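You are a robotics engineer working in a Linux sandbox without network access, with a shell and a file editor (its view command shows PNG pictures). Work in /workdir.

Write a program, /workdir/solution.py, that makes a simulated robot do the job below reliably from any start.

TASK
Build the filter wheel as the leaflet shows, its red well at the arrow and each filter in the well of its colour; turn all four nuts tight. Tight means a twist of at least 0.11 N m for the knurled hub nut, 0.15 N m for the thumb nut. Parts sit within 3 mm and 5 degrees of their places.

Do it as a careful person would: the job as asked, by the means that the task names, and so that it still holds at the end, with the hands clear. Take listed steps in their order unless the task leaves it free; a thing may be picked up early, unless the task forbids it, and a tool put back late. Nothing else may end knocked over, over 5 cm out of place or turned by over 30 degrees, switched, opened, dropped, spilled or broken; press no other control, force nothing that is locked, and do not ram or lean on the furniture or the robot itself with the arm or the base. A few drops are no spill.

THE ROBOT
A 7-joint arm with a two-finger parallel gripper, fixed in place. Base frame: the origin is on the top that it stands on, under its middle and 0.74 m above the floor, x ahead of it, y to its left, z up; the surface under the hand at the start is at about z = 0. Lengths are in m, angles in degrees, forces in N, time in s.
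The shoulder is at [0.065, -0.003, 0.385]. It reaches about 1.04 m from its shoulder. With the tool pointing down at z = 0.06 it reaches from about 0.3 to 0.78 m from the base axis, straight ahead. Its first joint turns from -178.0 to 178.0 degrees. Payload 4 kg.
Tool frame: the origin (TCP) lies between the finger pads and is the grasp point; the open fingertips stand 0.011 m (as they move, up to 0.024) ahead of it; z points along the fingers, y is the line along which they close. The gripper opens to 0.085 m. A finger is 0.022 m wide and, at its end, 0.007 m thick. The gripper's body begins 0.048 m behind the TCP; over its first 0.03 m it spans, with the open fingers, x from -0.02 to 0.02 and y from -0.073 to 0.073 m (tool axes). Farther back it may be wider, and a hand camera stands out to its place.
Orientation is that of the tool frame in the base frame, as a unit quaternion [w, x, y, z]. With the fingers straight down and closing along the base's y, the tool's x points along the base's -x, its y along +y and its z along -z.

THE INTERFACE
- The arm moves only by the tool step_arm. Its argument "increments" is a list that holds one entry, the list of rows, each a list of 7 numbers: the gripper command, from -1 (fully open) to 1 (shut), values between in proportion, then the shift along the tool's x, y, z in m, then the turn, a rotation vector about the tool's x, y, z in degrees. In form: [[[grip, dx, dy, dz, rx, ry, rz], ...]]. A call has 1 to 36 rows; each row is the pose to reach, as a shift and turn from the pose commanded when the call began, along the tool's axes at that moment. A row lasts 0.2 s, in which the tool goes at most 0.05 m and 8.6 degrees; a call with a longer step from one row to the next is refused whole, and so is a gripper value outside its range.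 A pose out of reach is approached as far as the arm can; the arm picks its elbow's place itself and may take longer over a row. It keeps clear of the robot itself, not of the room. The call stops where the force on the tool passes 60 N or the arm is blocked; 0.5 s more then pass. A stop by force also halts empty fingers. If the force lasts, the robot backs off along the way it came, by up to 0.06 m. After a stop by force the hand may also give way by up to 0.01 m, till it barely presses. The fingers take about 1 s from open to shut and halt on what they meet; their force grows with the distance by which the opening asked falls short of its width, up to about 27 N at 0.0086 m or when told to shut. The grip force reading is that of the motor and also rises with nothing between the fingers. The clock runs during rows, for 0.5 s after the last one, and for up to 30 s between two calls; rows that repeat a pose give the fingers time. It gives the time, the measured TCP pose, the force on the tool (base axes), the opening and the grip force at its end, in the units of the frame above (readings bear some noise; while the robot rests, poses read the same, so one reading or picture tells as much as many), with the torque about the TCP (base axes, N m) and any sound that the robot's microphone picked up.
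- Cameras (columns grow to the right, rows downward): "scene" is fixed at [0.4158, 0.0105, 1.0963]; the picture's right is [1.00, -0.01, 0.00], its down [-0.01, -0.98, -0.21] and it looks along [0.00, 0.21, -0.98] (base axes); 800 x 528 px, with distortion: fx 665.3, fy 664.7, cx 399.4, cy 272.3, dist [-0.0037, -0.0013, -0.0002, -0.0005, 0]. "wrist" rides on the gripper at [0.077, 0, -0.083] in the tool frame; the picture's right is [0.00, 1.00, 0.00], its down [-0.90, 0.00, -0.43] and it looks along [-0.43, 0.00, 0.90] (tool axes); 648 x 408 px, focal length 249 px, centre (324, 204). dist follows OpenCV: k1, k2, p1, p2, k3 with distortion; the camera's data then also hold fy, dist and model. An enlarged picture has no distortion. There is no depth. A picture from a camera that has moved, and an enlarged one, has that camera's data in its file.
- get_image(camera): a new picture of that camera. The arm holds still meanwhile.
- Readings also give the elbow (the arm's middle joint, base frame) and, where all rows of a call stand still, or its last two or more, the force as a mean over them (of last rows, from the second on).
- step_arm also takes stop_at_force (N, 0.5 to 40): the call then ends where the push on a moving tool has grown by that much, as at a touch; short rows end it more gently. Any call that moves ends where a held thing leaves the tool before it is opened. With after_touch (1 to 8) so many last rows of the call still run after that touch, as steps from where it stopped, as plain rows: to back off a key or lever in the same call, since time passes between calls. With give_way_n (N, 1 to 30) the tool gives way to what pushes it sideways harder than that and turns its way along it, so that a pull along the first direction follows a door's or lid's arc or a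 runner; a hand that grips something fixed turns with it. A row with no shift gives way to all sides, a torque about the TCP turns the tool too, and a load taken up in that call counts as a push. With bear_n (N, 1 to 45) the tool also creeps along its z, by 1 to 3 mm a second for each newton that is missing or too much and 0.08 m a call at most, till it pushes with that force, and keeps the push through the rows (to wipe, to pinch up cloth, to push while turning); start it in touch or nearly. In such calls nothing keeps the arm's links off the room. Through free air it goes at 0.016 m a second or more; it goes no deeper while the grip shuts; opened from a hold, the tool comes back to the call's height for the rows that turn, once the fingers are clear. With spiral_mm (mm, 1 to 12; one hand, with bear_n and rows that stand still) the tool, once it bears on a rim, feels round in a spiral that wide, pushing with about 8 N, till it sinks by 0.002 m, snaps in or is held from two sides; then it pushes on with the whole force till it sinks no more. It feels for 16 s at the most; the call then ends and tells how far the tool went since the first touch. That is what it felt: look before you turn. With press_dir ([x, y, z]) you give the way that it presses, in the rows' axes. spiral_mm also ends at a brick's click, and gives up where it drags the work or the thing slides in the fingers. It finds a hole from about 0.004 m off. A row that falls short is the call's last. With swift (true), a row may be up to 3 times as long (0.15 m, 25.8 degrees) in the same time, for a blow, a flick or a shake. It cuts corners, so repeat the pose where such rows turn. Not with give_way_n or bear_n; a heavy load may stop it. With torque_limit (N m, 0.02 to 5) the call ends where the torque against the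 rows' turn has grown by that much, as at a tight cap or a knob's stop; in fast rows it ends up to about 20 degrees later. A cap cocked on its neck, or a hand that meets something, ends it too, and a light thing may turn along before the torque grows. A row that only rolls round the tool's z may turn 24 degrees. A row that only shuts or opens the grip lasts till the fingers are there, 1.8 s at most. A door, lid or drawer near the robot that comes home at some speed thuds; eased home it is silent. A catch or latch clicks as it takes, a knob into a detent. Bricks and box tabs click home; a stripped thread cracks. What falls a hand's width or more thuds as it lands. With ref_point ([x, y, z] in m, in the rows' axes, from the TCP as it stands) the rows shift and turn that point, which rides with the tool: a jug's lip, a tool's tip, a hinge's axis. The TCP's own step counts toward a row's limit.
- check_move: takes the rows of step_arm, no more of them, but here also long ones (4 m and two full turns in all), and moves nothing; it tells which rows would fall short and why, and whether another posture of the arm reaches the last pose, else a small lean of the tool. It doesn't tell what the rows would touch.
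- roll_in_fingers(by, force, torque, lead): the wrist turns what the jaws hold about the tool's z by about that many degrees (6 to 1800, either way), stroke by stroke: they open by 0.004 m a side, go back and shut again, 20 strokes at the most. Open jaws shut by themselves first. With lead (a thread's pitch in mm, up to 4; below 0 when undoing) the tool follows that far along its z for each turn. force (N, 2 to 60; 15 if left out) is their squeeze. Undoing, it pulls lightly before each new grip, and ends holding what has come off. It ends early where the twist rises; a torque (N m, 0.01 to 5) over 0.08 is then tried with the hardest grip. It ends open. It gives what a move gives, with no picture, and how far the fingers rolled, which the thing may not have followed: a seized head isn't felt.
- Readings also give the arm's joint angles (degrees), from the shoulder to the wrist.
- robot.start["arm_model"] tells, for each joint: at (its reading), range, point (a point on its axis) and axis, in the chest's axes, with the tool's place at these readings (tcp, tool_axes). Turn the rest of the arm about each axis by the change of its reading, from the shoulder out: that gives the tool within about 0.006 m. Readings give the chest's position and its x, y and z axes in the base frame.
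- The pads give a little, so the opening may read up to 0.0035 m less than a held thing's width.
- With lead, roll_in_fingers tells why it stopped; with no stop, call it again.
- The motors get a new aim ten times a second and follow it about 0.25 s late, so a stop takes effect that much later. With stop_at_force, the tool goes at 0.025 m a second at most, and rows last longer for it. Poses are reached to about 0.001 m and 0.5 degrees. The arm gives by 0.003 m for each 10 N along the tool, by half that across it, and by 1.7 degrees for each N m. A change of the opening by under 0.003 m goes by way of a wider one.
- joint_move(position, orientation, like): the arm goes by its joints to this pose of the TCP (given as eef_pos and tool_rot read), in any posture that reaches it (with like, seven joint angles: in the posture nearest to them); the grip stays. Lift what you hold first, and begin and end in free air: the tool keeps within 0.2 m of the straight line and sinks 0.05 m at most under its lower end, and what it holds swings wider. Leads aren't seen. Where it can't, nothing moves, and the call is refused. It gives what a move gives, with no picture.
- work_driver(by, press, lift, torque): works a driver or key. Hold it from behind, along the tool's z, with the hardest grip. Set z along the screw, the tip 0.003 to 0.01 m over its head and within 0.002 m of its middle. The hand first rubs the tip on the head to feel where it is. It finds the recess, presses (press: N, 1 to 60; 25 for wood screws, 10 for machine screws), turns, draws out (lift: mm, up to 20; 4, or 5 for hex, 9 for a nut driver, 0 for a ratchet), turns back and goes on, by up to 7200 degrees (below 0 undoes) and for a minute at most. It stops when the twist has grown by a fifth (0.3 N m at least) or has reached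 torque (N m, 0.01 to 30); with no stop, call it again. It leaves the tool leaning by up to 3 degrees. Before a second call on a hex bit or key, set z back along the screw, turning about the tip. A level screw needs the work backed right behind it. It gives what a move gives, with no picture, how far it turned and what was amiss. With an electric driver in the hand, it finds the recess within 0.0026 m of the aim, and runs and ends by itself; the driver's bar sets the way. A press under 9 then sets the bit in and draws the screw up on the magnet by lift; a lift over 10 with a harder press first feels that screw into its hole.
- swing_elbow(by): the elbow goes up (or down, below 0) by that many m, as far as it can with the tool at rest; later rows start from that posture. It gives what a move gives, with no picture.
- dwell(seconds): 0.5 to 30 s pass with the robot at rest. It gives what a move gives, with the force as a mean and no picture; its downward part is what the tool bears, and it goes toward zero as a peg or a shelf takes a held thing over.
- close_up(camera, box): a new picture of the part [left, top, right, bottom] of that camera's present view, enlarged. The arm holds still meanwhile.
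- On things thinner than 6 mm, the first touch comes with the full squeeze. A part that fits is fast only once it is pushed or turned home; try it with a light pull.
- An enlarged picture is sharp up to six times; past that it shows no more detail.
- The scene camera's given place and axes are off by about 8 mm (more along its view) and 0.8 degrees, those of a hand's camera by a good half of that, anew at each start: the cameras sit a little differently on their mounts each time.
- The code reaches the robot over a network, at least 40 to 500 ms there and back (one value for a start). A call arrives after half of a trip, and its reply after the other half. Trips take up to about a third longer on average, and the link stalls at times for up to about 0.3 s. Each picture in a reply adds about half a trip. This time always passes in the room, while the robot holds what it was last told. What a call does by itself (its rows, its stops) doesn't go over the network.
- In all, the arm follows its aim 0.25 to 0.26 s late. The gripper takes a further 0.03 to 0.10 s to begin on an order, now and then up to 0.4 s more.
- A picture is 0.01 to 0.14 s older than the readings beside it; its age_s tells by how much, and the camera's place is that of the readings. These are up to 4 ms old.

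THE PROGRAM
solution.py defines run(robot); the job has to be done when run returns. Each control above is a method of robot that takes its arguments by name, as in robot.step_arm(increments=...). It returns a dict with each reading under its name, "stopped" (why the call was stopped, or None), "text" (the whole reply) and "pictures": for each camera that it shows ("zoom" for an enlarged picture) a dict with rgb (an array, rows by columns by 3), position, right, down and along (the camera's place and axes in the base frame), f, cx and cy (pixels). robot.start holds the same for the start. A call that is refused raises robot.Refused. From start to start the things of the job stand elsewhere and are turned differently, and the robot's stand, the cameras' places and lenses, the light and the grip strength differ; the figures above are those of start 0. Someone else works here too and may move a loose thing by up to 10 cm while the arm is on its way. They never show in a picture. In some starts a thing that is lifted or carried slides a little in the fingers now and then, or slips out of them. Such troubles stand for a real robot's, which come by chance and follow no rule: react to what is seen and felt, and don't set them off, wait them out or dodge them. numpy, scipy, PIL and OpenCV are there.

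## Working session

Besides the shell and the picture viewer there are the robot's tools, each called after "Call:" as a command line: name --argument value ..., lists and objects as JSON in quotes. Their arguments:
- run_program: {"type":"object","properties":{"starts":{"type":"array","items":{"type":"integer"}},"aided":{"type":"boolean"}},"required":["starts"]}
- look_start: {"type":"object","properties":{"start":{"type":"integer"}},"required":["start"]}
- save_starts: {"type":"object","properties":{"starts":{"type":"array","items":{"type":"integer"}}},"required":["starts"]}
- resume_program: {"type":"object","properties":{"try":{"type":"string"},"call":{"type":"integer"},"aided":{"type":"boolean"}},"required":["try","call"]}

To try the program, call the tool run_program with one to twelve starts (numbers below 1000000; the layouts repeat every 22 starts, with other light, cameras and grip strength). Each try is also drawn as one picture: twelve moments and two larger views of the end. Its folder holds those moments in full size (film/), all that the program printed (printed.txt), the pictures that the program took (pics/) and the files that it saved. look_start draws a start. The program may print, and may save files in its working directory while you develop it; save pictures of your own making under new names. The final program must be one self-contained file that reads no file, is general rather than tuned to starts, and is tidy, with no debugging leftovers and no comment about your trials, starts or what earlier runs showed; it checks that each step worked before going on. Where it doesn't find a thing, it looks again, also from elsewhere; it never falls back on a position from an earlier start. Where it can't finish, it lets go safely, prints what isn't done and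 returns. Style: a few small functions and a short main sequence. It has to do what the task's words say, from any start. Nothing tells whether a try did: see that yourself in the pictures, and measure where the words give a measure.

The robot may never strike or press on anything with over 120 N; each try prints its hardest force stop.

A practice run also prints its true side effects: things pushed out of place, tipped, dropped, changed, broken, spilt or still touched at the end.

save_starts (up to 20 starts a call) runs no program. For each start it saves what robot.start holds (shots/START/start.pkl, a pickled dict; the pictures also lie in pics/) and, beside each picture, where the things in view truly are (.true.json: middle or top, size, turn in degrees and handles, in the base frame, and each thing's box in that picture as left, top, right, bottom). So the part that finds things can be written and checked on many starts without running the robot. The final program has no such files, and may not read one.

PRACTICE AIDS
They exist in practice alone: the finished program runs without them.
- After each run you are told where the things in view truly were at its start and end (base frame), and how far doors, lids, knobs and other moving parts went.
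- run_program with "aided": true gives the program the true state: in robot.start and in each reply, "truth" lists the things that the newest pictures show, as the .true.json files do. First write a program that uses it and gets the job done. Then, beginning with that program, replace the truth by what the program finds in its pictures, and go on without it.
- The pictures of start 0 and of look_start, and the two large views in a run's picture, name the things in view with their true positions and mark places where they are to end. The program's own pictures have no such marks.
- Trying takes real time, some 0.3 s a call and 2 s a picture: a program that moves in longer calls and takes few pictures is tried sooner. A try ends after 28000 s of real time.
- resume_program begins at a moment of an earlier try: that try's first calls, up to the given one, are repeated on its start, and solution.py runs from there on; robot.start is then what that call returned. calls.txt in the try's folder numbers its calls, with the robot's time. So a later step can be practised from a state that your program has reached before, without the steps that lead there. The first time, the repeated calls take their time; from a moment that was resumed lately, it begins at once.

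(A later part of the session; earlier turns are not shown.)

Call:
run_program --starts '[48,49,50,51,53,55,56,57,59,62,63,64]' --aided true

```text
start 48: the program ran to its end; ended at 74 s after 61 calls; force stops 0; side effects: none; picture: runs/009_start48/film.png
truly, at the start (base frame, m): wheel base middle [0.45, 0.291, 0.035], turned 0.0 degrees; bronze bush middle [0.438, 0.109, 0.006], turned 155.0 degrees; filter wheel middle [0.234, 0.352, 0.009], turned 3.0 degrees; filter cell middle [0.423, 0.451, 0.008], turned 11.0 degrees; filter cell middle [0.56, 0.131, 0.008], turned 98.0 degrees; filter cell middle [0.713, 0.205, 0.008], turned 175.0 degrees; filter cell middle [0.767, 0.076, 0.008], turned 123.0 degrees; filter cell middle [0.848, 0.44, 0.008], turned 61.0 degrees; filter cell middle [0.607, 0.247, 0.008], turned -31.0 degrees; clamp disc middle [0.095, 0.297, 0.007], turned 160.0 degrees; spacer sleeve middle [0.478, 0.444, 0.019], turned -115.0 degrees; spacer sleeve middle [0.235, 0.452, 0.019], turned -94.0 degrees; spacer sleeve middle [0.357, 0.107, 0.019], turned 22.0 degrees; wheel cover middle [0.668, 0.389, 0.009], turned -8.0 degrees; knurled hub nut middle [0.365, 0.151, 0.006], turned 58.0 degrees; thumb nut middle [0.882, 0.282, 0.007], turned 168.0 degrees
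truly, at the end (base frame, m): wheel base middle [0.45, 0.291, 0.035], turned 0.0 degrees; bronze bush middle [0.438, 0.109, 0.006], turned 155.0 degrees; filter wheel middle [0.234, 0.352, 0.009], turned 3.0 degrees; filter cell middle [0.423, 0.451, 0.008], turned 11.0 degrees; filter cell middle [0.56, 0.131, 0.008], turned 98.0 degrees; filter cell middle [0.713, 0.205, 0.008], turned 175.0 degrees; filter cell middle [0.767, 0.076, 0.008], turned 123.0 degrees; filter cell middle [0.848, 0.44, 0.008], turned 61.0 degrees; filter cell middle [0.607, 0.247, 0.008], turned -31.0 degrees; clamp disc middle [0.095, 0.297, 0.007], turned 160.0 degrees; spacer sleeve middle [0.478, 0.444, 0.019], turned -115.0 degrees; spacer sleeve middle [0.235, 0.452, 0.019], turned -94.0 degrees; spacer sleeve middle [0.357, 0.107, 0.019], turned 22.0 degrees; wheel cover middle [0.668, 0.389, 0.009], turned -8.0 degrees; knurled hub nut middle [0.365, 0.151, 0.006], turned 58.0 degrees; thumb nut middle [0.882, 0.282, 0.007], turned 168.0 degrees

start 49: the program ran to its end; ended at 87 s after 61 calls; force stops 0; side effects: none; picture: runs/009_start49/film.png
truly, at the start (base frame, m): wheel base middle [0.31, 0.29, 0.035], turned 5.0 degrees; bronze bush middle [-0.065, 0.424, 0.006], turned 92.0 degrees; filter wheel middle [0.077, 0.303, 0.009], turned 59.0 degrees; filter cell middle [0.329, 0.465, 0.008], turned -163.0 degrees; filter cell middle [0.662, 0.36, 0.008], turned 144.0 degrees; filter cell middle [0.474, 0.25, 0.008], turned 57.0 degrees; filter cell middle [0.493, 0.066, 0.008], turned -104.0 degrees; filter cell middle [0.158, 0.173, 0.008], turned -173.0 degrees; filter cell middle [0.54, 0.137, 0.008], turned -151.0 degrees; clamp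 disc middle [-0.076, 0.329, 0.007], turned 4.0 degrees; spacer sleeve middle [0.288, 0.058, 0.019], turned 136.0 degrees; spacer sleeve middle [0.392, 0.46, 0.019], turned 135.0 degrees; spacer sleeve middle [0.103, 0.436, 0.019], turned 28.0 degrees; wheel cover middle [0.525, 0.411, 0.009], turned 0.0 degrees; knurled hub nut middle [0.006, 0.434, 0.006], turned -48.0 degrees; thumb nut middle [0.37, 0.079, 0.007], turned 129.0 degrees
truly, at the end (base frame, m): wheel base middle [0.31, 0.29, 0.035], turned 5.0 degrees; bronze bush middle [-0.065, 0.424, 0.006], turned 92.0 degrees; filter wheel middle [0.077, 0.303, 0.009], turned 59.0 degrees; filter cell middle [0.329, 0.465, 0.008], turned -163.0 degrees; filter cell middle [0.662, 0.36, 0.008], turned 144.0 degrees; filter cell middle [0.474, 0.25, 0.008], turned 57.0 degrees; filter cell middle [0.493, 0.066, 0.008], turned -104.0 degrees; filter cell middle [0.158, 0.173, 0.008], turned -173.0 degrees; filter cell middle [0.54, 0.137, 0.008], turned -151.0 degrees; clamp disc middle [-0.076, 0.329, 0.007], turned 4.0 degrees; spacer sleeve middle [0.288, 0.058, 0.019], turned 136.0 degrees; spacer sleeve middle [0.392, 0.46, 0.019], turned 135.0 degrees; spacer sleeve middle [0.103, 0.436, 0.019], turned 28.0 degrees; wheel cover middle [0.525, 0.411, 0.009], turned 0.0 degrees; knurled hub nut middle [0.006, 0.434, 0.006], turned -48.0 degrees; thumb nut middle [0.37, 0.079, 0.007], turned 129.0 degrees

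start 50: the program ran to its end; ended at 71 s after 61 calls; force stops 0; side effects: none; picture: runs/009_start50/film.png
truly, at the start (base frame, m): wheel base middle [0.378, 0.247, 0.035], turned 0.0 degrees; bronze bush middle [0.2, 0.486, 0.006], turned -76.0 degrees; filter wheel middle [0.143, 0.319, 0.009], turned 19.0 degrees; filter cell middle [0.79, 0.359, 0.008], turned -170.0 degrees; filter cell middle [0.783, 0.291, 0.008], turned -55.0 degrees; filter cell middle [0.876, 0.315, 0.008], turned -113.0 degrees; filter cell middle [0.367, 0.072, 0.008], turned -85.0 degrees; filter cell middle [0.696, 0.276, 0.008], turned 118.0 degrees; filter cell middle [0.323, 0.434, 0.008], turned 176.0 degrees; clamp disc middle [-0.037, 0.269, 0.007], turned 170.0 degrees; spacer sleeve middle [0.146, 0.444, 0.019], turned 151.0 degrees; spacer sleeve middle [-0.013, 0.43, 0.019], turned 106.0 degrees; spacer sleeve middle [0.372, 0.373, 0.019], turned 170.0 degrees; wheel cover middle [0.619, 0.397, 0.009], turned 177.0 degrees; knurled hub nut middle [0.281, 0.031, 0.006], turned 21.0 degrees; thumb nut middle [0.753, 0.178, 0.007], turned -88.0 degrees
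truly, at the end (base frame, m): wheel base middle [0.378, 0.247, 0.035], turned 0.0 degrees; bronze bush middle [0.2, 0.486, 0.006], turned -76.0 degrees; filter wheel middle [0.143, 0.319, 0.009], turned 19.0 degrees; filter cell middle [0.79, 0.359, 0.008], turned -170.0 degrees; filter cell middle [0.783, 0.291, 0.008], turned -55.0 degrees; filter cell middle [0.876, 0.315, 0.008], turned -113.0 degrees; filter cell middle [0.367, 0.072, 0.008], turned -85.0 degrees; filter cell middle [0.696, 0.276, 0.008], turned 118.0 degrees; filter cell middle [0.323, 0.434, 0.008], turned 176.0 degrees; clamp disc middle [-0.037, 0.269, 0.007], turned 170.0 degrees; spacer sleeve middle [0.146, 0.444, 0.019], turned 151.0 degrees; spacer sleeve middle [-0.013, 0.43, 0.019], turned 106.0 degrees; spacer sleeve middle [0.372, 0.373, 0.019], turned 170.0 degrees; wheel cover middle [0.619, 0.397, 0.009], turned 177.0 degrees; knurled hub nut middle [0.281, 0.031, 0.006], turned 21.0 degrees; thumb nut middle [0.753, 0.178, 0.007], turned -88.0 degrees

start 51: the program ran to its end; ended at 62 s after 61 calls; force stops 0; side effects: none; picture: runs/009_start51/film.png
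truly, at the start (base frame, m): wheel base middle [0.446, 0.274, 0.035], turned 88.0 degrees; bronze bush middle [0.382, 0.11, 0.006], turned 130.0 degrees; filter wheel middle [0.195, 0.254, 0.009], turned 146.0 degrees; filter cell middle [0.688, 0.214, 0.008], turned 146.0 degrees; filter cell middle [0.504, 0.097, 0.008], turned -162.0 degrees; filter cell middle [0.589, 0.226, 0.008], turned 153.0 degrees; filter cell middle [0.669, 0.163, 0.008], turned -90.0 degrees; filter cell middle [0.749, 0.201, 0.008], turned 123.0 degrees; filter cell middle [0.746, 0.026, 0.008], turned -43.0 degrees; spacer sleeve middle [0.166, 0.385, 0.019], turned 13.0 degrees; spacer sleeve middle [0.456, 0.428, 0.019], turned -165.0 degrees; spacer sleeve middle [0.288, 0.405, 0.019], turned 168.0 degrees; wheel cover middle [0.823, 0.36, 0.009], turned -15.0 degrees; knurled hub nut middle [0.038, 0.346, 0.006], turned 56.0 degrees; thumb nut middle [0.592, 0.313, 0.007], turned 62.0 degrees; thumb nut middle [0.67, 0.292, 0.007], turned -47.0 degrees
truly, at the end (base frame, m): wheel base middle [0.446, 0.274, 0.035], turned 88.0 degrees; bronze bush middle [0.382, 0.11, 0.006], turned 130.0 degrees; filter wheel middle [0.195, 0.254, 0.009], turned 146.0 degrees; filter cell middle [0.688, 0.214, 0.008], turned 146.0 degrees; filter cell middle [0.504, 0.097, 0.008], turned -162.0 degrees; filter cell middle [0.589, 0.226, 0.008], turned 153.0 degrees; filter cell middle [0.669, 0.163, 0.008], turned -90.0 degrees; filter cell middle [0.749, 0.201, 0.008], turned 123.0 degrees; filter cell middle [0.746, 0.026, 0.008], turned -43.0 degrees; clamp disc middle [0.222, 0.076, 0.007], turned 99.0 degrees; spacer sleeve middle [0.166, 0.385, 0.019], turned 13.0 degrees; spacer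 sleeve middle [0.456, 0.428, 0.019], turned -165.0 degrees; spacer sleeve middle [0.288, 0.405, 0.019], turned 168.0 degrees; wheel cover middle [0.823, 0.36, 0.009], turned -15.0 degrees; knurled hub nut middle [0.038, 0.346, 0.006], turned 56.0 degrees; thumb nut middle [0.592, 0.313, 0.007], turned 62.0 degrees

start 53: the program ran to its end; ended at 57 s after 61 calls; force stops 0; side effects: none; picture: runs/009_start53/film.png
truly, at the start (base frame, m): wheel base middle [0.415, 0.232, 0.035], turned 1.0 degrees; bronze bush middle [0.215, 0.119, 0.006], turned -134.0 degrees; filter wheel middle [0.188, 0.307, 0.009], turned 20.0 degrees; filter cell middle [0.796, 0.341, 0.008], turned 178.0 degrees; filter cell middle [0.565, 0.072, 0.008], turned 15.0 degrees; filter cell middle [0.349, 0.089, 0.008], turned 100.0 degrees; filter cell middle [0.67, 0.214, 0.008], turned -166.0 degrees; filter cell middle [0.65, 0.162, 0.008], turned -90.0 degrees; filter cell middle [0.86, 0.285, 0.008], turned -78.0 degrees; clamp disc middle [-0.014, 0.408, 0.007], turned -80.0 degrees; spacer sleeve middle [0.312, 0.415, 0.019], turned -177.0 degrees; spacer sleeve middle [0.039, 0.34, 0.019], turned 88.0 degrees; spacer sleeve middle [0.112, 0.415, 0.019], turned 109.0 degrees; wheel cover middle [0.625, 0.361, 0.009], turned 0.0 degrees; knurled hub nut middle [0.063, 0.396, 0.006], turned -114.0 degrees; thumb nut middle [0.72, 0.211, 0.007], turned -17.0 degrees
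truly, at the end (base frame, m): wheel base middle [0.415, 0.232, 0.035], turned 1.0 degrees; bronze bush middle [0.215, 0.119, 0.006], turned -134.0 degrees; filter wheel middle [0.188, 0.307, 0.009], turned 20.0 degrees; filter cell middle [0.796, 0.341, 0.008], turned 178.0 degrees; filter cell middle [0.565, 0.072, 0.008], turned 15.0 degrees; filter cell middle [0.349, 0.089, 0.008], turned 100.0 degrees; filter cell middle [0.67, 0.214, 0.008], turned -166.0 degrees; filter cell middle [0.65, 0.162, 0.008], turned -90.0 degrees; filter cell middle [0.86, 0.285, 0.008], turned -78.0 degrees; clamp disc middle [-0.014, 0.408, 0.007], turned -80.0 degrees; spacer sleeve middle [0.312, 0.415, 0.019], turned -177.0 degrees; spacer sleeve middle [0.039, 0.34, 0.019], turned 88.0 degrees; spacer sleeve middle [0.112, 0.415, 0.019], turned 109.0 degrees; wheel cover middle [0.625, 0.361, 0.009], turned 0.0 degrees; knurled hub nut middle [0.063, 0.396, 0.006], turned -114.0 degrees; thumb nut middle [0.72, 0.211, 0.007], turned -17.0 degrees

start 55: the program ran to its end; ended at 53 s after 61 calls; force stops 0; side effects: none; picture: runs/009_start55/film.png
truly, at the start (base frame, m): wheel base middle [0.48, -0.072, 0.035], turned -44.0 degrees; bronze bush middle [0.307, 0.037, 0.006], turned -136.0 degrees; filter wheel middle [0.378, 0.137, 0.009], turned -47.0 degrees; filter cell middle [0.618, 0.017, 0.008], turned 124.0 degrees; filter cell middle [0.6, -0.381, 0.008], turned 170.0 degrees; filter cell middle [0.448, -0.292, 0.008], turned -169.0 degrees; filter cell middle [0.64, -0.321, 0.008], turned 11.0 degrees; filter cell middle [0.324, -0.228, 0.008], turned 134.0 degrees; filter cell middle [0.563, -0.242, 0.008], turned 9.0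 degrees; clamp disc middle [0.239, 0.177, 0.007], turned 56.0 degrees; spacer sleeve middle [0.281, 0.246, 0.019], turned -153.0 degrees; spacer sleeve middle [0.517, 0.12, 0.019], turned 131.0 degrees; spacer sleeve middle [0.571, 0.051, 0.019], turned -121.0 degrees; wheel cover middle [0.706, -0.134, 0.009], turned -44.0 degrees; knurled hub nut middle [0.474, 0.283, 0.006], turned -126.0 degrees; thumb nut middle [0.846, -0.254, 0.007], turned -78.0 degrees
truly, at the end (base frame, m): wheel base middle [0.48, -0.072, 0.035], turned -44.0 degrees; bronze bush middle [0.307, 0.037, 0.006], turned -136.0 degrees; filter wheel middle [0.378, 0.137, 0.009], turned -47.0 degrees; filter cell middle [0.618, 0.017, 0.008], turned 124.0 degrees; filter cell middle [0.6, -0.381, 0.008], turned 170.0 degrees; filter cell middle [0.448, -0.292, 0.008], turned -169.0 degrees; filter cell middle [0.64, -0.321, 0.008], turned 11.0 degrees; filter cell middle [0.324, -0.228, 0.008], turned 134.0 degrees; filter cell middle [0.563, -0.242, 0.008], turned 9.0 degrees; clamp disc middle [0.239, 0.177, 0.007], turned 56.0 degrees; spacer sleeve middle [0.281, 0.246, 0.019], turned -153.0 degrees; spacer sleeve middle [0.517, 0.12, 0.019], turned 131.0 degrees; spacer sleeve middle [0.571, 0.051, 0.019], turned -121.0 degrees; wheel cover middle [0.706, -0.134, 0.009], turned -44.0 degrees; knurled hub nut middle [0.474, 0.283, 0.006], turned -126.0 degrees; thumb nut middle [0.846, -0.254, 0.007], turned -78.0 degrees

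start 56: the program ran to its end; ended at 60 s after 61 calls; force stops 0; side effects: none; picture: runs/009_start56/film.png
truly, at the start (base frame, m): wheel base middle [0.385, 0.296, 0.035], turned -1.0 degrees; bronze bush middle [0.221, 0.161, 0.006], turned 107.0 degrees; filter wheel middle [0.167, 0.389, 0.009], turned -75.0 degrees; filter cell middle [0.392, 0.438, 0.008], turned 131.0 degrees; filter cell middle [0.477, 0.105, 0.008], turned -144.0 degrees; filter cell middle [0.471, 0.459, 0.008], turned 28.0 degrees; filter cell middle [0.805, 0.244, 0.008], turned -128.0 degrees; filter cell middle [0.568, 0.173, 0.008], turned -173.0 degrees; filter cell middle [0.281, 0.443, 0.008], turned 23.0 degrees; clamp disc middle [-0.021, 0.445, 0.007], turned -147.0 degrees; spacer sleeve middle [-0.071, 0.349, 0.019], turned -81.0 degrees; spacer sleeve middle [0.22, 0.255, 0.019], turned -101.0 degrees; spacer sleeve middle [0.129, 0.504, 0.019], turned 170.0 degrees; wheel cover middle [0.617, 0.379, 0.009], turned 4.0 degrees; knurled hub nut middle [0.012, 0.327, 0.006], turned 28.0 degrees; thumb nut middle [0.539, 0.258, 0.007], turned 136.0 degrees
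truly, at the end (base frame, m): wheel base middle [0.385, 0.296, 0.035], turned -1.0 degrees; bronze bush middle [0.221, 0.161, 0.006], turned 107.0 degrees; filter wheel middle [0.167, 0.389, 0.009], turned -75.0 degrees; filter cell middle [0.392, 0.438, 0.008], turned 131.0 degrees; filter cell middle [0.477, 0.105, 0.008], turned -144.0 degrees; filter cell middle [0.471, 0.459, 0.008], turned 28.0 degrees; filter cell middle [0.805, 0.244, 0.008], turned -128.0 degrees; filter cell middle [0.568, 0.173, 0.008], turned -173.0 degrees; filter cell middle [0.281, 0.443, 0.008], turned 23.0 degrees; clamp disc middle [-0.021, 0.445, 0.007], turned -147.0 degrees; spacer sleeve middle [-0.071, 0.349, 0.019], turned -81.0 degrees; spacer sleeve middle [0.22, 0.255, 0.019], turned -101.0 degrees; spacer sleeve middle [0.129, 0.504, 0.019], turned 170.0 degrees; wheel cover middle [0.617, 0.379, 0.009], turned 4.0 degrees; knurled hub nut middle [0.012, 0.327, 0.006], turned 28.0 degrees; thumb nut middle [0.539, 0.258, 0.007], turned 136.0 degrees

start 57: the program ran to its end; ended at 60 s after 61 calls; force stops 0; side effects: none; picture: runs/009_start57/film.png
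truly, at the start (base frame, m): wheel base middle [0.4, 0.301, 0.035], turned 1.0 degrees; bronze bush middle [0.448, 0.164, 0.006], turned 11.0 degrees; filter wheel middle [0.171, 0.336, 0.009], turned -90.0 degrees; filter cell middle [0.882, 0.44, 0.008], turned 44.0 degrees; filter cell middle [0.395, 0.453, 0.008], turned -19.0 degrees; filter cell middle [0.786, 0.194, 0.008], turned 151.0 degrees; filter cell middle [0.695, 0.195, 0.008], turned -176.0 degrees; filter cell middle [0.811, 0.258, 0.008], turned -87.0 degrees; filter cell middle [0.664, 0.08, 0.008], turned -139.0 degrees; clamp disc middle [0.264, 0.074, 0.007], turned 10.0 degrees; spacer sleeve middle [0.154, 0.471, 0.019], turned -153.0 degrees; spacer sleeve middle [0.068, 0.363, 0.019], turned -142.0 degrees; spacer sleeve middle [0.193, 0.501, 0.019], turned -139.0 degrees; wheel cover middle [0.621, 0.35, 0.009], turned -107.0 degrees; knurled hub nut middle [0.283, 0.157, 0.006], turned -105.0 degrees; thumb nut middle [0.493, 0.14, 0.007], turned -132.0 degrees
truly, at the end (base frame, m): wheel base middle [0.4, 0.301, 0.035], turned 1.0 degrees; bronze bush middle [0.448, 0.164, 0.006], turned 11.0 degrees; filter wheel middle [0.171, 0.336, 0.009], turned -90.0 degrees; filter cell middle [0.882, 0.44, 0.008], turned 44.0 degrees; filter cell middle [0.395, 0.453, 0.008], turned -19.0 degrees; filter cell middle [0.786, 0.194, 0.008], turned 151.0 degrees; filter cell middle [0.695, 0.195, 0.008], turned -176.0 degrees; filter cell middle [0.811, 0.258, 0.008], turned -87.0 degrees; filter cell middle [0.664, 0.08, 0.008], turned -139.0 degrees; clamp disc middle [0.264, 0.074, 0.007], turned 10.0 degrees; spacer sleeve middle [0.154, 0.471, 0.019], turned -153.0 degrees; spacer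 sleeve middle [0.068, 0.363, 0.019], turned -142.0 degrees; spacer sleeve middle [0.193, 0.501, 0.019], turned -139.0 degrees; wheel cover middle [0.621, 0.35, 0.009], turned -107.0 degrees; knurled hub nut middle [0.283, 0.157, 0.006], turned -105.0 degrees; thumb nut middle [0.493, 0.14, 0.007], turned -132.0 degrees

start 59: the program ran to its end; ended at 82 s after 61 calls; force stops 0; side effects: none; picture: runs/009_start59/film.png
truly, at the start (base frame, m): wheel base middle [0.421, 0.007, 0.035], turned -41.0 degrees; bronze bush middle [0.535, -0.134, 0.006], turned 35.0 degrees; filter wheel middle [0.255, 0.149, 0.009], turned -29.0 degrees; filter cell middle [0.33, -0.226, 0.008], turned 168.0 degrees; filter cell middle [0.596, 0.032, 0.008], turned 10.0 degrees; filter cell middle [0.368, -0.145, 0.008], turned 6.0 degrees; filter cell middle [0.637, -0.409, 0.008], turned -42.0 degrees; filter cell middle [0.64, -0.263, 0.008], turned -21.0 degrees; filter cell middle [0.46, -0.302, 0.008], turned -21.0 degrees; clamp disc middle [0.146, 0.246, 0.007], turned -66.0 degrees; spacer sleeve middle [0.36, 0.347, 0.019], turned -120.0 degrees; spacer sleeve middle [0.318, 0.339, 0.019], turned -52.0 degrees; spacer sleeve middle [0.033, 0.253, 0.019], turned -27.0 degrees; wheel cover middle [0.663, -0.097, 0.009], turned -43.0 degrees; knurled hub nut middle [0.289, -0.054, 0.006], turned 160.0 degrees; thumb nut middle [0.465, -0.15, 0.007], turned -60.0 degrees
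truly, at the end (base frame, m): wheel base middle [0.421, 0.007, 0.035], turned -41.0 degrees; bronze bush middle [0.535, -0.134, 0.006], turned 35.0 degrees; filter wheel middle [0.255, 0.149, 0.009], turned -29.0 degrees; filter cell middle [0.33, -0.226, 0.008], turned 168.0 degrees; filter cell middle [0.596, 0.032, 0.008], turned 10.0 degrees; filter cell middle [0.368, -0.145, 0.008], turned 6.0 degrees; filter cell middle [0.637, -0.409, 0.008], turned -42.0 degrees; filter cell middle [0.64, -0.263, 0.008], turned -21.0 degrees; filter cell middle [0.46, -0.302, 0.008], turned -21.0 degrees; clamp disc middle [0.146, 0.246, 0.007], turned -66.0 degrees; spacer sleeve middle [0.36, 0.347, 0.019], turned -120.0 degrees; spacer sleeve middle [0.318, 0.339, 0.019], turned -52.0 degrees; spacer sleeve middle [0.033, 0.253, 0.019], turned -27.0 degrees; wheel cover middle [0.663, -0.097, 0.009], turned -43.0 degrees; knurled hub nut middle [0.289, -0.054, 0.006], turned 160.0 degrees; thumb nut middle [0.465, -0.15, 0.007], turned -60.0 degrees

start 62: the program ran to its end; ended at 57 s after 56 calls; force stops 0; side effects: none; picture: runs/009_start62/film.png
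truly, at the start (base frame, m): wheel base middle [0.435, -0.009, 0.035], turned -42.0 degrees; bronze bush middle [0.285, -0.111, 0.006], turned 53.0 degrees; filter wheel middle [0.231, 0.142, 0.009], turned -43.0 degrees; filter cell middle [0.313, -0.206, 0.008], turned 17.0 degrees; filter cell middle [0.77, -0.35, 0.008], turned -47.0 degrees; filter cell middle [0.686, -0.346, 0.008], turned -104.0 degrees; filter cell middle [0.397, -0.224, 0.008], turned 145.0 degrees; filter cell middle [0.373, -0.17, 0.008], turned -134.0 degrees; filter cell middle [0.584, -0.362, 0.008], turned 168.0 degrees; spacer sleeve middle [0.263, 0.042, 0.019], turned 180.0 degrees; spacer sleeve middle [0.55, 0.113, 0.019], turned 8.0 degrees; spacer sleeve middle [0.155, 0.353, 0.019], turned 69.0 degrees; wheel cover middle [0.697, -0.157, 0.009], turned -130.0 degrees; knurled hub nut middle [0.398, 0.323, 0.006], turned -71.0 degrees; thumb nut middle [0.467, -0.18, 0.007], turned 54.0 degrees; thumb nut middle [0.586, -0.045, 0.007], turned 157.0 degrees
truly, at the end (base frame, m): wheel base middle [0.435, -0.009, 0.035], turned -42.0 degrees; bronze bush middle [0.285, -0.111, 0.006], turned 53.0 degrees; filter wheel middle [0.231, 0.142, 0.009], turned -43.0 degrees; filter cell middle [0.313, -0.206, 0.008], turned 17.0 degrees; filter cell middle [0.77, -0.35, 0.008], turned -47.0 degrees; filter cell middle [0.686, -0.346, 0.008], turned -104.0 degrees; filter cell middle [0.397, -0.224, 0.008], turned 145.0 degrees; filter cell middle [0.373, -0.17, 0.008], turned -134.0 degrees; filter cell middle [0.584, -0.362, 0.008], turned 168.0 degrees; clamp disc middle [0.032, 0.283, 0.007], turned 19.0 degrees; spacer sleeve middle [0.263, 0.042, 0.019], turned 180.0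 degrees; spacer sleeve middle [0.55, 0.113, 0.019], turned 8.0 degrees; spacer sleeve middle [0.155, 0.353, 0.019], turned 69.0 degrees; wheel cover middle [0.697, -0.157, 0.009], turned -130.0 degrees; knurled hub nut middle [0.398, 0.323, 0.006], turned -71.0 degrees; thumb nut middle [0.467, -0.18, 0.007], turned 54.0 degrees

start 63: the program ran to its end; ended at 72 s after 61 calls; force stops 0; side effects: none; picture: runs/009_start63/film.png
truly, at the start (base frame, m): wheel base middle [0.387, 0.316, 0.035], turned 0.0 degrees; bronze bush middle [0.072, 0.447, 0.006], turned 135.0 degrees; filter wheel middle [0.178, 0.298, 0.009], turned 21.0 degrees; filter cell middle [0.635, 0.156, 0.008], turned 129.0 degrees; filter cell middle [0.672, 0.069, 0.008], turned -59.0 degrees; filter cell middle [0.474, 0.118, 0.008], turned 113.0 degrees; filter cell middle [0.898, 0.397, 0.008], turned -110.0 degrees; filter cell middle [0.747, 0.11, 0.008], turned -90.0 degrees; filter cell middle [0.644, 0.243, 0.008], turned -5.0 degrees; clamp disc middle [-0.018, 0.393, 0.007], turned 92.0 degrees; spacer sleeve middle [0.464, 0.455, 0.019], turned -145.0 degrees; spacer sleeve middle [0.345, 0.167, 0.019], turned -131.0 degrees; spacer sleeve middle [0.239, 0.44, 0.019], turned -10.0 degrees; wheel cover middle [0.633, 0.378, 0.009], turned 2.0 degrees; knurled hub nut middle [0.189, 0.468, 0.006], turned -176.0 degrees; thumb nut middle [0.855, 0.202, 0.007], turned -86.0 degrees
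truly, at the end (base frame, m): wheel base middle [0.387, 0.316, 0.035], turned 0.0 degrees; bronze bush middle [0.072, 0.447, 0.006], turned 135.0 degrees; filter wheel middle [0.178, 0.298, 0.009], turned 21.0 degrees; filter cell middle [0.635, 0.156, 0.008], turned 129.0 degrees; filter cell middle [0.672, 0.069, 0.008], turned -59.0 degrees; filter cell middle [0.474, 0.118, 0.008], turned 113.0 degrees; filter cell middle [0.898, 0.397, 0.008], turned -110.0 degrees; filter cell middle [0.747, 0.11, 0.008], turned -90.0 degrees; filter cell middle [0.644, 0.243, 0.008], turned -5.0 degrees; clamp disc middle [-0.018, 0.393, 0.007], turned 92.0 degrees; spacer sleeve middle [0.464, 0.455, 0.019], turned -145.0 degrees; spacer sleeve middle [0.345, 0.167, 0.019], turned -131.0 degrees; spacer sleeve middle [0.239, 0.44, 0.019], turned -10.0 degrees; wheel cover middle [0.633, 0.378, 0.009], turned 2.0 degrees; knurled hub nut middle [0.189, 0.468, 0.006], turned -176.0 degrees; thumb nut middle [0.855, 0.202, 0.007], turned -86.0 degrees

start 64: the program ran to its end; ended at 63 s after 61 calls; force stops 0; side effects: none; picture: runs/009_start64/film.png
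truly, at the start (base frame, m): wheel base middle [0.45, 0.291, 0.035], turned 0.0 degrees; bronze bush middle [0.653, 0.161, 0.006], turned 94.0 degrees; filter wheel middle [0.239, 0.348, 0.009], turned -152.0 degrees; filter cell middle [0.523, 0.122, 0.008], turned -86.0 degrees; filter cell middle [0.457, 0.423, 0.008], turned 172.0 degrees; filter cell middle [0.433, 0.137, 0.008], turned 102.0 degrees; filter cell middle [0.93, 0.38, 0.008], turned 100.0 degrees; filter cell middle [0.633, 0.226, 0.008], turned 124.0 degrees; filter cell middle [0.51, 0.448, 0.008], turned -14.0 degrees; clamp disc middle [0.066, 0.397, 0.007], turned 84.0 degrees; spacer sleeve middle [-0.033, 0.309, 0.019], turned 133.0 degrees; spacer sleeve middle [0.323, 0.469, 0.019], turned 128.0 degrees; spacer sleeve middle [0.245, 0.163, 0.019], turned 59.0 degrees; wheel cover middle [0.655, 0.406, 0.009], turned 3.0 degrees; knurled hub nut middle [0.391, 0.437, 0.006], turned 118.0 degrees; thumb nut middle [0.791, 0.378, 0.007], turned -7.0 degrees
truly, at the end (base frame, m): wheel base middle [0.45, 0.291, 0.035], turned 0.0 degrees; bronze bush middle [0.653, 0.161, 0.006], turned 94.0 degrees; filter wheel middle [0.239, 0.348, 0.009], turned -152.0 degrees; filter cell middle [0.523, 0.122, 0.008], turned -86.0 degrees; filter cell middle [0.457, 0.423, 0.008], turned 172.0 degrees; filter cell middle [0.433, 0.137, 0.008], turned 102.0 degrees; filter cell middle [0.93, 0.38, 0.008], turned 100.0 degrees; filter cell middle [0.633, 0.226, 0.008], turned 124.0 degrees; filter cell middle [0.51, 0.448, 0.008], turned -14.0 degrees; clamp disc middle [0.066, 0.397, 0.007], turned 84.0 degrees; spacer sleeve middle [-0.033, 0.309, 0.019], turned 133.0 degrees; spacer sleeve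 middle [0.323, 0.469, 0.019], turned 128.0 degrees; spacer sleeve middle [0.245, 0.163, 0.019], turned 59.0 degrees; wheel cover middle [0.655, 0.406, 0.009], turned 3.0 degrees; knurled hub nut middle [0.391, 0.437, 0.006], turned 118.0 degrees; thumb nut middle [0.791, 0.378, 0.007], turned -7.0 degrees
```

```bash
cd /workdir; ls; cat explib.py; cat body.py; cat vis0.py
```

```text
body.py
cal5.npy
explib.py
mont.py
pics
runs
shots
solution.py
start0
t1.py
t2.py
t3.py
t3b.py
t4.py
t5.py
t6.py
t7.py
tab.py
v
vis0.py
import numpy as np, time, os, pickle
from scipy.spatial.transform import Rotation as Rot
AX=np.array([0.06,0])
def Rq(q): return Rot.from_quat([q[1],q[2],q[3],q[0]]).as_matrix()
def wrap(a): return (a+180)%360-180
def Rz(a): return Rot.from_euler('z',a,degrees=True).as_matrix()
def ori(psi,tilt=0):
    c,s=np.cos(np.radians(tilt)),np.sin(np.radians(tilt))
    return Rz(psi)@np.array([[c,0,s],[0,-1,0],[s,0,-c]])
def az(p): return np.degrees(np.arctan2(p[1]-AX[1],p[0]-AX[0]))
def cyl(p,turn,tilt): return np.array([np.hypot(*(p[:2]-AX)),az(p),p[2],turn,tilt])
def uncyl(c): return np.array([AX[0]+c[0]*np.cos(np.radians(c[1])),c[0]*np.sin(np.radians(c[1])),c[2]]),ori(c[1]+c[3],c[4])
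class Arm:
    def __init__(s,robot):
        s.r=robot; s.g=-1.; s.read(robot.start); s.shots=[]
    def read(s,r):
        s.last=r; s.p=np.array(r['eef_pos']); s.R=Rq(r['tool_rot']); J=r['joint angles']
        s.tilt=np.degrees(np.arcsin(s.R[2,0])); h=np.degrees(np.arctan2(s.R[1,0],s.R[0,0]))
        s.turn=J[4]+J[6]+wrap(h-az(s.p)-J[4]-J[6]); return r
    def rows(s,poses): return [[[float(x) for x in [s.g,*(s.R.T@(p-s.p)),*Rot.from_matrix(s.R.T@R).as_rotvec(degrees=True)]] for p,R in poses]]
    def path(s,p,psi,tilt,step=0.04):
        p=np.array(p,float); a=cyl(s.p,s.turn,s.tilt); b=cyl(p,wrap(psi-az(p)),tilt); d=b-a
        n=int(max(1,np.ceil(np.linalg.norm([d[0],np.radians(d[1])*max(a[0],b[0]),d[2]])/step),np.ceil(np.hypot(d[1]+d[3],d[4])/8)))
        return [uncyl(a+d*k/n) for k in range(1,n+1)]
    def go(s,p,psi=None,tilt=None,g=None,step=0.04,hold=0,**kw):
        psi=az(s.p)+s.turn if psi is None else psi; tilt=s.tilt if tilt is None else tilt
        if g is not None: s.g=g
        poses=s.path(p,psi,tilt,step); poses+=[poses[-1]]*hold
        for i in range(0,len(poses),36):
            r=s.read(s.r.step_arm(increments=s.rows(poses[i:i+36]),**kw))
            if r['stopped'] or 'out of reach' in r['text']: print('!!',r['stopped'],[l for l in r['text'].split('\n') if 'reach' in l]); break
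        return r
    def cam(s): return dict(position=s.p+s.R@[0.077,0,-0.083],right=s.R@[0,1,0],down=s.R@[-.9027,0,-.4304],along=s.R@[-.4304,0,.9027],f=249.3,cx=324,cy=204)
    def view(s,P,psi,tilt,lean,dist):
        R=ori(psi,tilt); ray=Rz(psi)@[np.sin(np.radians(lean)),0,-np.cos(np.radians(lean))]
        return s.go(np.array(P)-ray*dist-R@[0.077,0,-0.083],psi,tilt,hold=1)
    def keep(s,r,tag):
        z=list(r['pictures'].values())[0]; z['tag']=tag; z['eef']=s.last['eef_pos']; z['rot']=s.last['tool_rot']; z['J']=s.last['joint angles']; z['width']=s.last['width']; z['truth']=r.get('truth')
        s.shots.append(z); return z
    def save(s): pickle.dump(s.shots,open('shots.pkl','wb'))
    def shot(s,P,half,tag):
        c=s.cam(); u,v=proj(c,P); h=max(34,half*c['f']/((np.array(P)-c['position'])@c['along']))
        w=h*648/408
        if w>324: h,w=204,324
        u=np.clip(u,w,648-w); v=np.clip(v,h,408-h)
        return s.keep(s.r.close_up(camera='wrist',box=[int(round(x)) for x in (u-w,v-h,u+w,v+h)]),tag)
def proj(c,P):
    d=np.array(P)-c['position']; z=d@c['along']
    return np.stack([c['cx']+c['f']*(d@c['right'])/z,c['cy']+c['f']*(d@c['down'])/z],-1)
def run(robot):
    a=Arm(robot); T={}
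    def note(tr):
        for t in tr or []: T[(t['name'],tuple(t['centre']))]=t
    note(robot.start.get('truth'))
    for j in range(3):
        for i in range(3):
            z=a.keep(robot.close_up(camera='scene',box=[i*250,j*165,i*250+300,j*165+198]),'tile')
    B=np.array([t for t in T.values() if t['name']=='wheel base'][0]['centre']); A=az(B)
    def box(b,tag):
        z=a.keep(robot.close_up(camera='wrist',box=b),tag); note(z['truth'])
    a.go([a.p[0],a.p[1],max(a.p[2],0.3)])
    sgn=np.sign(a.turn)
    for turn,tilt,h,back in [(140,0,0.15,0.02),(50,0,0.22,0.0),(-45,0,0.12,0.04),(-135,0,0.17,0.02),(0,-22,0.16,0.02)]:
        psi=A+turn*sgn; R=ori(psi,tilt)
        a.go(np.array([B[0],B[1],0.016])-R[:,2]*h-R[:,0]*back,psi,tilt,hold=1)

        box([105,0,543,276],'cal')
    a.keep(robot.get_image(camera='scene'),'scene2'); note(a.shots[-1]['truth'])
    rng=np.random.default_rng(int(abs(a.p[0])*1e5))
    L=[t for t in T.values() if t['name']!='wheel base']
    pick=[t for t in L if t['name'] in('clamp disc','wheel cover','spacer sleeve')]+[L[i] for i in rng.choice(len(L),3,replace=False)]
    pick.sort(key=lambda t:az(t['centre']))
    for t in pick:
        P=np.array(t['centre']); r=np.hypot(*(P[:2]-AX)); tilt=float(np.interp(r,[0.08,0.27,0.28,0.70,0.72,0.95],[-32,-8,0,0,20,55]))
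        R=ori(az(P),tilt)
        q=cyl(a.p,0,0); q[0]=0.42; q[2]=0.18; a.go(uncyl(q)[0],az(a.p),0); q[1]=az(P); a.go(uncyl(q)[0],az(P),0)
        a.go(P+[0,0,0.015]-R[:,2]*0.135,az(P),tilt,hold=1)
        box([133,0,515,240],'wide')
        a.shot(P,0.11 if 'cover' in t['name'] else 0.075 if 'wheel' in t['name'] else 0.04,'near')
    a.shots[0]['all']=list(T.values())
    a.save()
import numpy as np, cv2, pickle
from scipy.spatial.transform import Rotation as Rot
from scipy.optimize import least_squares
from scipy import ndimage as ndi
np.set_printoptions(precision=4,suppress=True,linewidth=200)
def Rz(a): return Rot.from_euler('z',a,degrees=True).as_matrix()
def campose(c,m):
    C=np.stack([c['right'],c['down'],c['along']],1); C=Rot.from_matrix(C).as_matrix()
    return c['position']+C@m[:3], C@Rot.from_rotvec(m[3:6]).as_matrix()
def proj(c,m,P):
    p,C=campose(c,m); d=(np.asarray(P)-p)@C
    return d[...,:2]/d[...,2:]*c['f']+[c['cx'],c['cy']]-OFF
OFF=0.5
def ray(c,m,uv):
    p,C=campose(c,m); uv=np.asarray(uv,float)+OFF
    d=np.concatenate([(uv-[c['cx'],c['cy']])/c['f'],np.ones(uv.shape[:-1]+(1,))],-1)@C.T
    return p,d
def onplane(c,m,uv,z):
    p,d=ray(c,m,uv); return p+d*((z-p[2])/d[...,2:])
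def samp(img,uv):
    return cv2.remap(img,uv[...,0].astype('f4'),uv[...,1].astype('f4'),cv2.INTER_LINEAR,borderMode=cv2.BORDER_REPLICATE)
def find(c,m,P,T,reach,chan=None,pol=0):
    q=proj(c,m,P); t=proj(c,m,P+T*1e-4)-q; t/=np.linalg.norm(t,axis=1)[:,None]; n=np.stack([t[:,1],-t[:,0]],1)
    s=np.arange(-reach-1,reach+1.01,0.25)
    img=c['rgb'].astype('f4') if chan is None else (c['rgb'].astype('f4')@np.array(chan,'f4'))
    pr=sum(samp(img,q[:,None]+s[None,:,None]*n[:,None]+k*t[:,None]) for k in(-1,0,1))/3
    g=ndi.gaussian_filter1d(pr,3,axis=1,order=1)*4
    g=np.linalg.norm(g,axis=2) if g.ndim==3 else np.abs(g)
    k=np.argmax(g[:,2:-2],1)+2; i=np.arange(len(k))
    a,b,cc=g[i,k-1],g[i,k],g[i,k+1]; off=s[k]+0.25*0.5*(a-cc)/np.minimum(a-2*b+cc,-1e-6)
    H,W=c['rgb'].shape[:2]
    ok=(q[:,0]>4)&(q[:,0]<W-5)&(q[:,1]>4)&(q[:,1]<H-5)&(b>4)&(np.abs(off)<reach)
    return q+off[:,None]*n,n,ok,b
def circle(x,y,z,r,n=48):
    a=np.arange(n)*2*np.pi/n
    return np.stack([x+r*np.cos(a),y+r*np.sin(a),z+0*a],1),np.stack([-np.sin(a),np.cos(a),0*a],1)
def line(a,b,n=30):
    a,b=np.array(a,float),np.array(b,float); t=np.linspace(0,1,n)[:,None]
    return a+(b-a)*t,np.tile((b-a)/np.linalg.norm(b-a),(n,1))
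def cat(L): return np.concatenate([l[0] for l in L]),np.concatenate([l[1] for l in L])
def ortho(c,m,ctr,half,res,z,yaw=0):
    g=np.arange(-half,half+res/2,res); X,Y=np.meshgrid(g,-g)
    P=np.stack([X,Y,0*X],-1)@Rz(yaw).T+[ctr[0],ctr[1],z]
    uv=proj(c,m,P)
    return cv2.remap(c['rgb'],uv[...,0].astype('f4'),uv[...,1].astype('f4'),cv2.INTER_CUBIC)
def gradmap(c):
    if 'G' not in c:
        im=cv2.GaussianBlur(c['rgb'].astype('f4'),(0,0),0.9)
        gx=cv2.Sobel(im,-1,1,0)/8; gy=cv2.Sobel(im,-1,0,1)/8
        c['G']=np.dstack([(gx*gx).sum(2),(gx*gy).sum(2),(gy*gy).sum(2)])
    return c['G']
def escore(c,m,P,T,g0=6):
    q=proj(c,m,P); t=proj(c,m,P+T*1e-4)-q; t/=np.linalg.norm(t,axis=-1,keepdims=True)
    sh=q.shape[:-1]; q=q.reshape(-1,q.shape[-2],2)
    G=np.concatenate([samp(gradmap(c),q[i:i+20000]) for i in range(0,len(q),20000)]).reshape(sh+(3,))
    nx,ny=t[...,1],-t[...,0]
    a=np.sqrt(np.maximum(G[...,0]*nx*nx+2*G[...,1]*nx*ny+G[...,2]*ny*ny,0)); b=np.sqrt(np.maximum(G[...,0]+G[...,2]-a*a,0))
    return ((a-b)/(np.hypot(a,b)+g0)).mean(-1)
import json
from PIL import Image
def load(f):
    c=json.load(open(f[:-4]+'.json')); c={k:(np.array(v) if isinstance(v,list) else v) for k,v in c.items()}
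    c['rgb']=np.array(Image.open(f).convert('RGB')); return c
def joint(V,m,model,x,reaches,scale,show=True):
    for reach in reaches:
        obs=[]
        for c in V:
            P,T=model(x); d=np.linalg.norm(P.mean(0)-c['position'])
            q,n,ok,b=find(c,m,P,T,max(2,reach*c['f']/d)); obs.append((c,q,n,ok,d))
        def res(x): return np.concatenate([(((proj(c,m,model(x)[0])-q)*n).sum(1)*d/c['f']*1e3)[ok] for c,q,n,ok,d in obs])
        r=least_squares(res,x,loss='cauchy',f_scale=reach*250,x_scale=scale); x=r.x
    if show: print(x/scale,np.median(abs(r.fun)),len(r.fun))
    return x
```

```bash
cd /workdir; cat t3.py; cat t2.py; ls runs; ls runs/009_start48 runs/009_start48/pics | head -30
```

```text
from vis0 import *
S=pickle.load(open('runs/005_start0/shots.pkl','rb'))
V=[s for s in S if s['tag'] in('base','sensor','post0','post1','post2','post3')]
def model(g,c,m):
    x,y,yaw,zt,hx,hy,sy,sr=g
    L=[line([hx,-.08,zt],[hx,.08,zt]),line([-hx,-.08,zt],[-hx,.08,zt]),line([-.08,hy,zt],[.08,hy,zt]),line([-.08,-hy,zt],[.08,-hy,zt]),circle(0,sy,zt,sr)]
    P,T=cat(L); R=Rz(yaw)
    return P@R.T+[x,y,0],T@R.T
x=np.array([0,0,0,0,0,0,.351,.292,0,.010,.094,.093,-.045,.011])
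for it,reach in enumerate([0.008,0.005,0.003,0.002,0.001,0.0005,0.0004]):
    obs=[]
    for c in V:
        if it<3 and c['tag']!='base': continue
        P,T=model(x[6:],c,x[:6]); d=np.linalg.norm(P.mean(0)-c['position'])
        q,n,ok,b=find(c,x[:6],P,T,max(2,reach*c['f']/d),chan=[-1,0,1])
        lc=(c['position']-[x[6],x[7],0])@Rz(x[8])
        if lc[0]>.09: ok[:30]=False
        if lc[0]<-.09: ok[30:60]=False
        if lc[1]>.09: ok[60:90]=False
        if lc[1]<-.09: ok[90:120]=False
        ok&=b>10
        obs.append((c,q,n,ok,d))
    def res(x):
        return np.concatenate([(((proj(c,x[:6],model(x[6:],c,x[:6])[0])-q)*n).sum(1)*d/c['f']*1e3)[ok] for c,q,n,ok,d in obs])
    r=least_squares(res,x,loss='cauchy',f_scale=reach*200,x_scale=[1e-3]*8+[.3]+[1e-3]*5); x=r.x
    print(x*1e3,np.median(abs(r.fun)),len(r.fun))
for c,q,n,ok,d in obs:
    e=(((proj(c,x[:6],model(x[6:],c,x[:6])[0])-q)*n).sum(1)*d/c['f']*1e3)
    if c['tag'] in('base','sensor'): print(c['tag'],round(c['f']),[round(float(np.median(e[i:i+30][ok[i:i+30]])),2) if ok[i:i+30].sum()>3 else None for i in (0,30,60,90)],np.round(np.median(abs(e[120:])),2))
np.save('cal5.npy',x)
import pickle,numpy as np,sys
from PIL import Image
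S=pickle.load(open(sys.argv[1],'rb'))
tags=sys.argv[4].split(',')
sel=[s for t in tags for s in S if s['tag']==t]
cols=int(sys.argv[2]);W=int(sys.argv[3]);H=W*408//648
im=Image.new('RGB',(W*cols,H*((len(sel)+cols-1)//cols)))
for i,s in enumerate(sel): im.paste(Image.fromarray(s['rgb']).resize((W,H),Image.LANCZOS),((i%cols)*W,(i//cols)*H))
im.save('v/a.png')
003_start17
004_start0
005_start0
006_start15
007_start15
008_start44
008_start45
008_start46
008_start47
009_start48
009_start49
009_start50
009_start51
009_start53
009_start55
009_start56
009_start57
009_start59
009_start62
009_start63
009_start64
runs/009_start48:
calls.txt
film
film.png
pics
printed.txt
shots.pkl
solution.py

runs/009_start48/pics:
000_scene.json
000_scene.png
000_wrist.json
000_wrist.png
001_zoom.json
001_zoom.png
002_zoom.json
002_zoom.png
003_zoom.json
003_zoom.png
004_zoom.json
004_zoom.png
005_zoom.json
005_zoom.png
006_zoom.json
006_zoom.png
007_zoom.json
007_zoom.png
008_zoom.json
008_zoom.png
```

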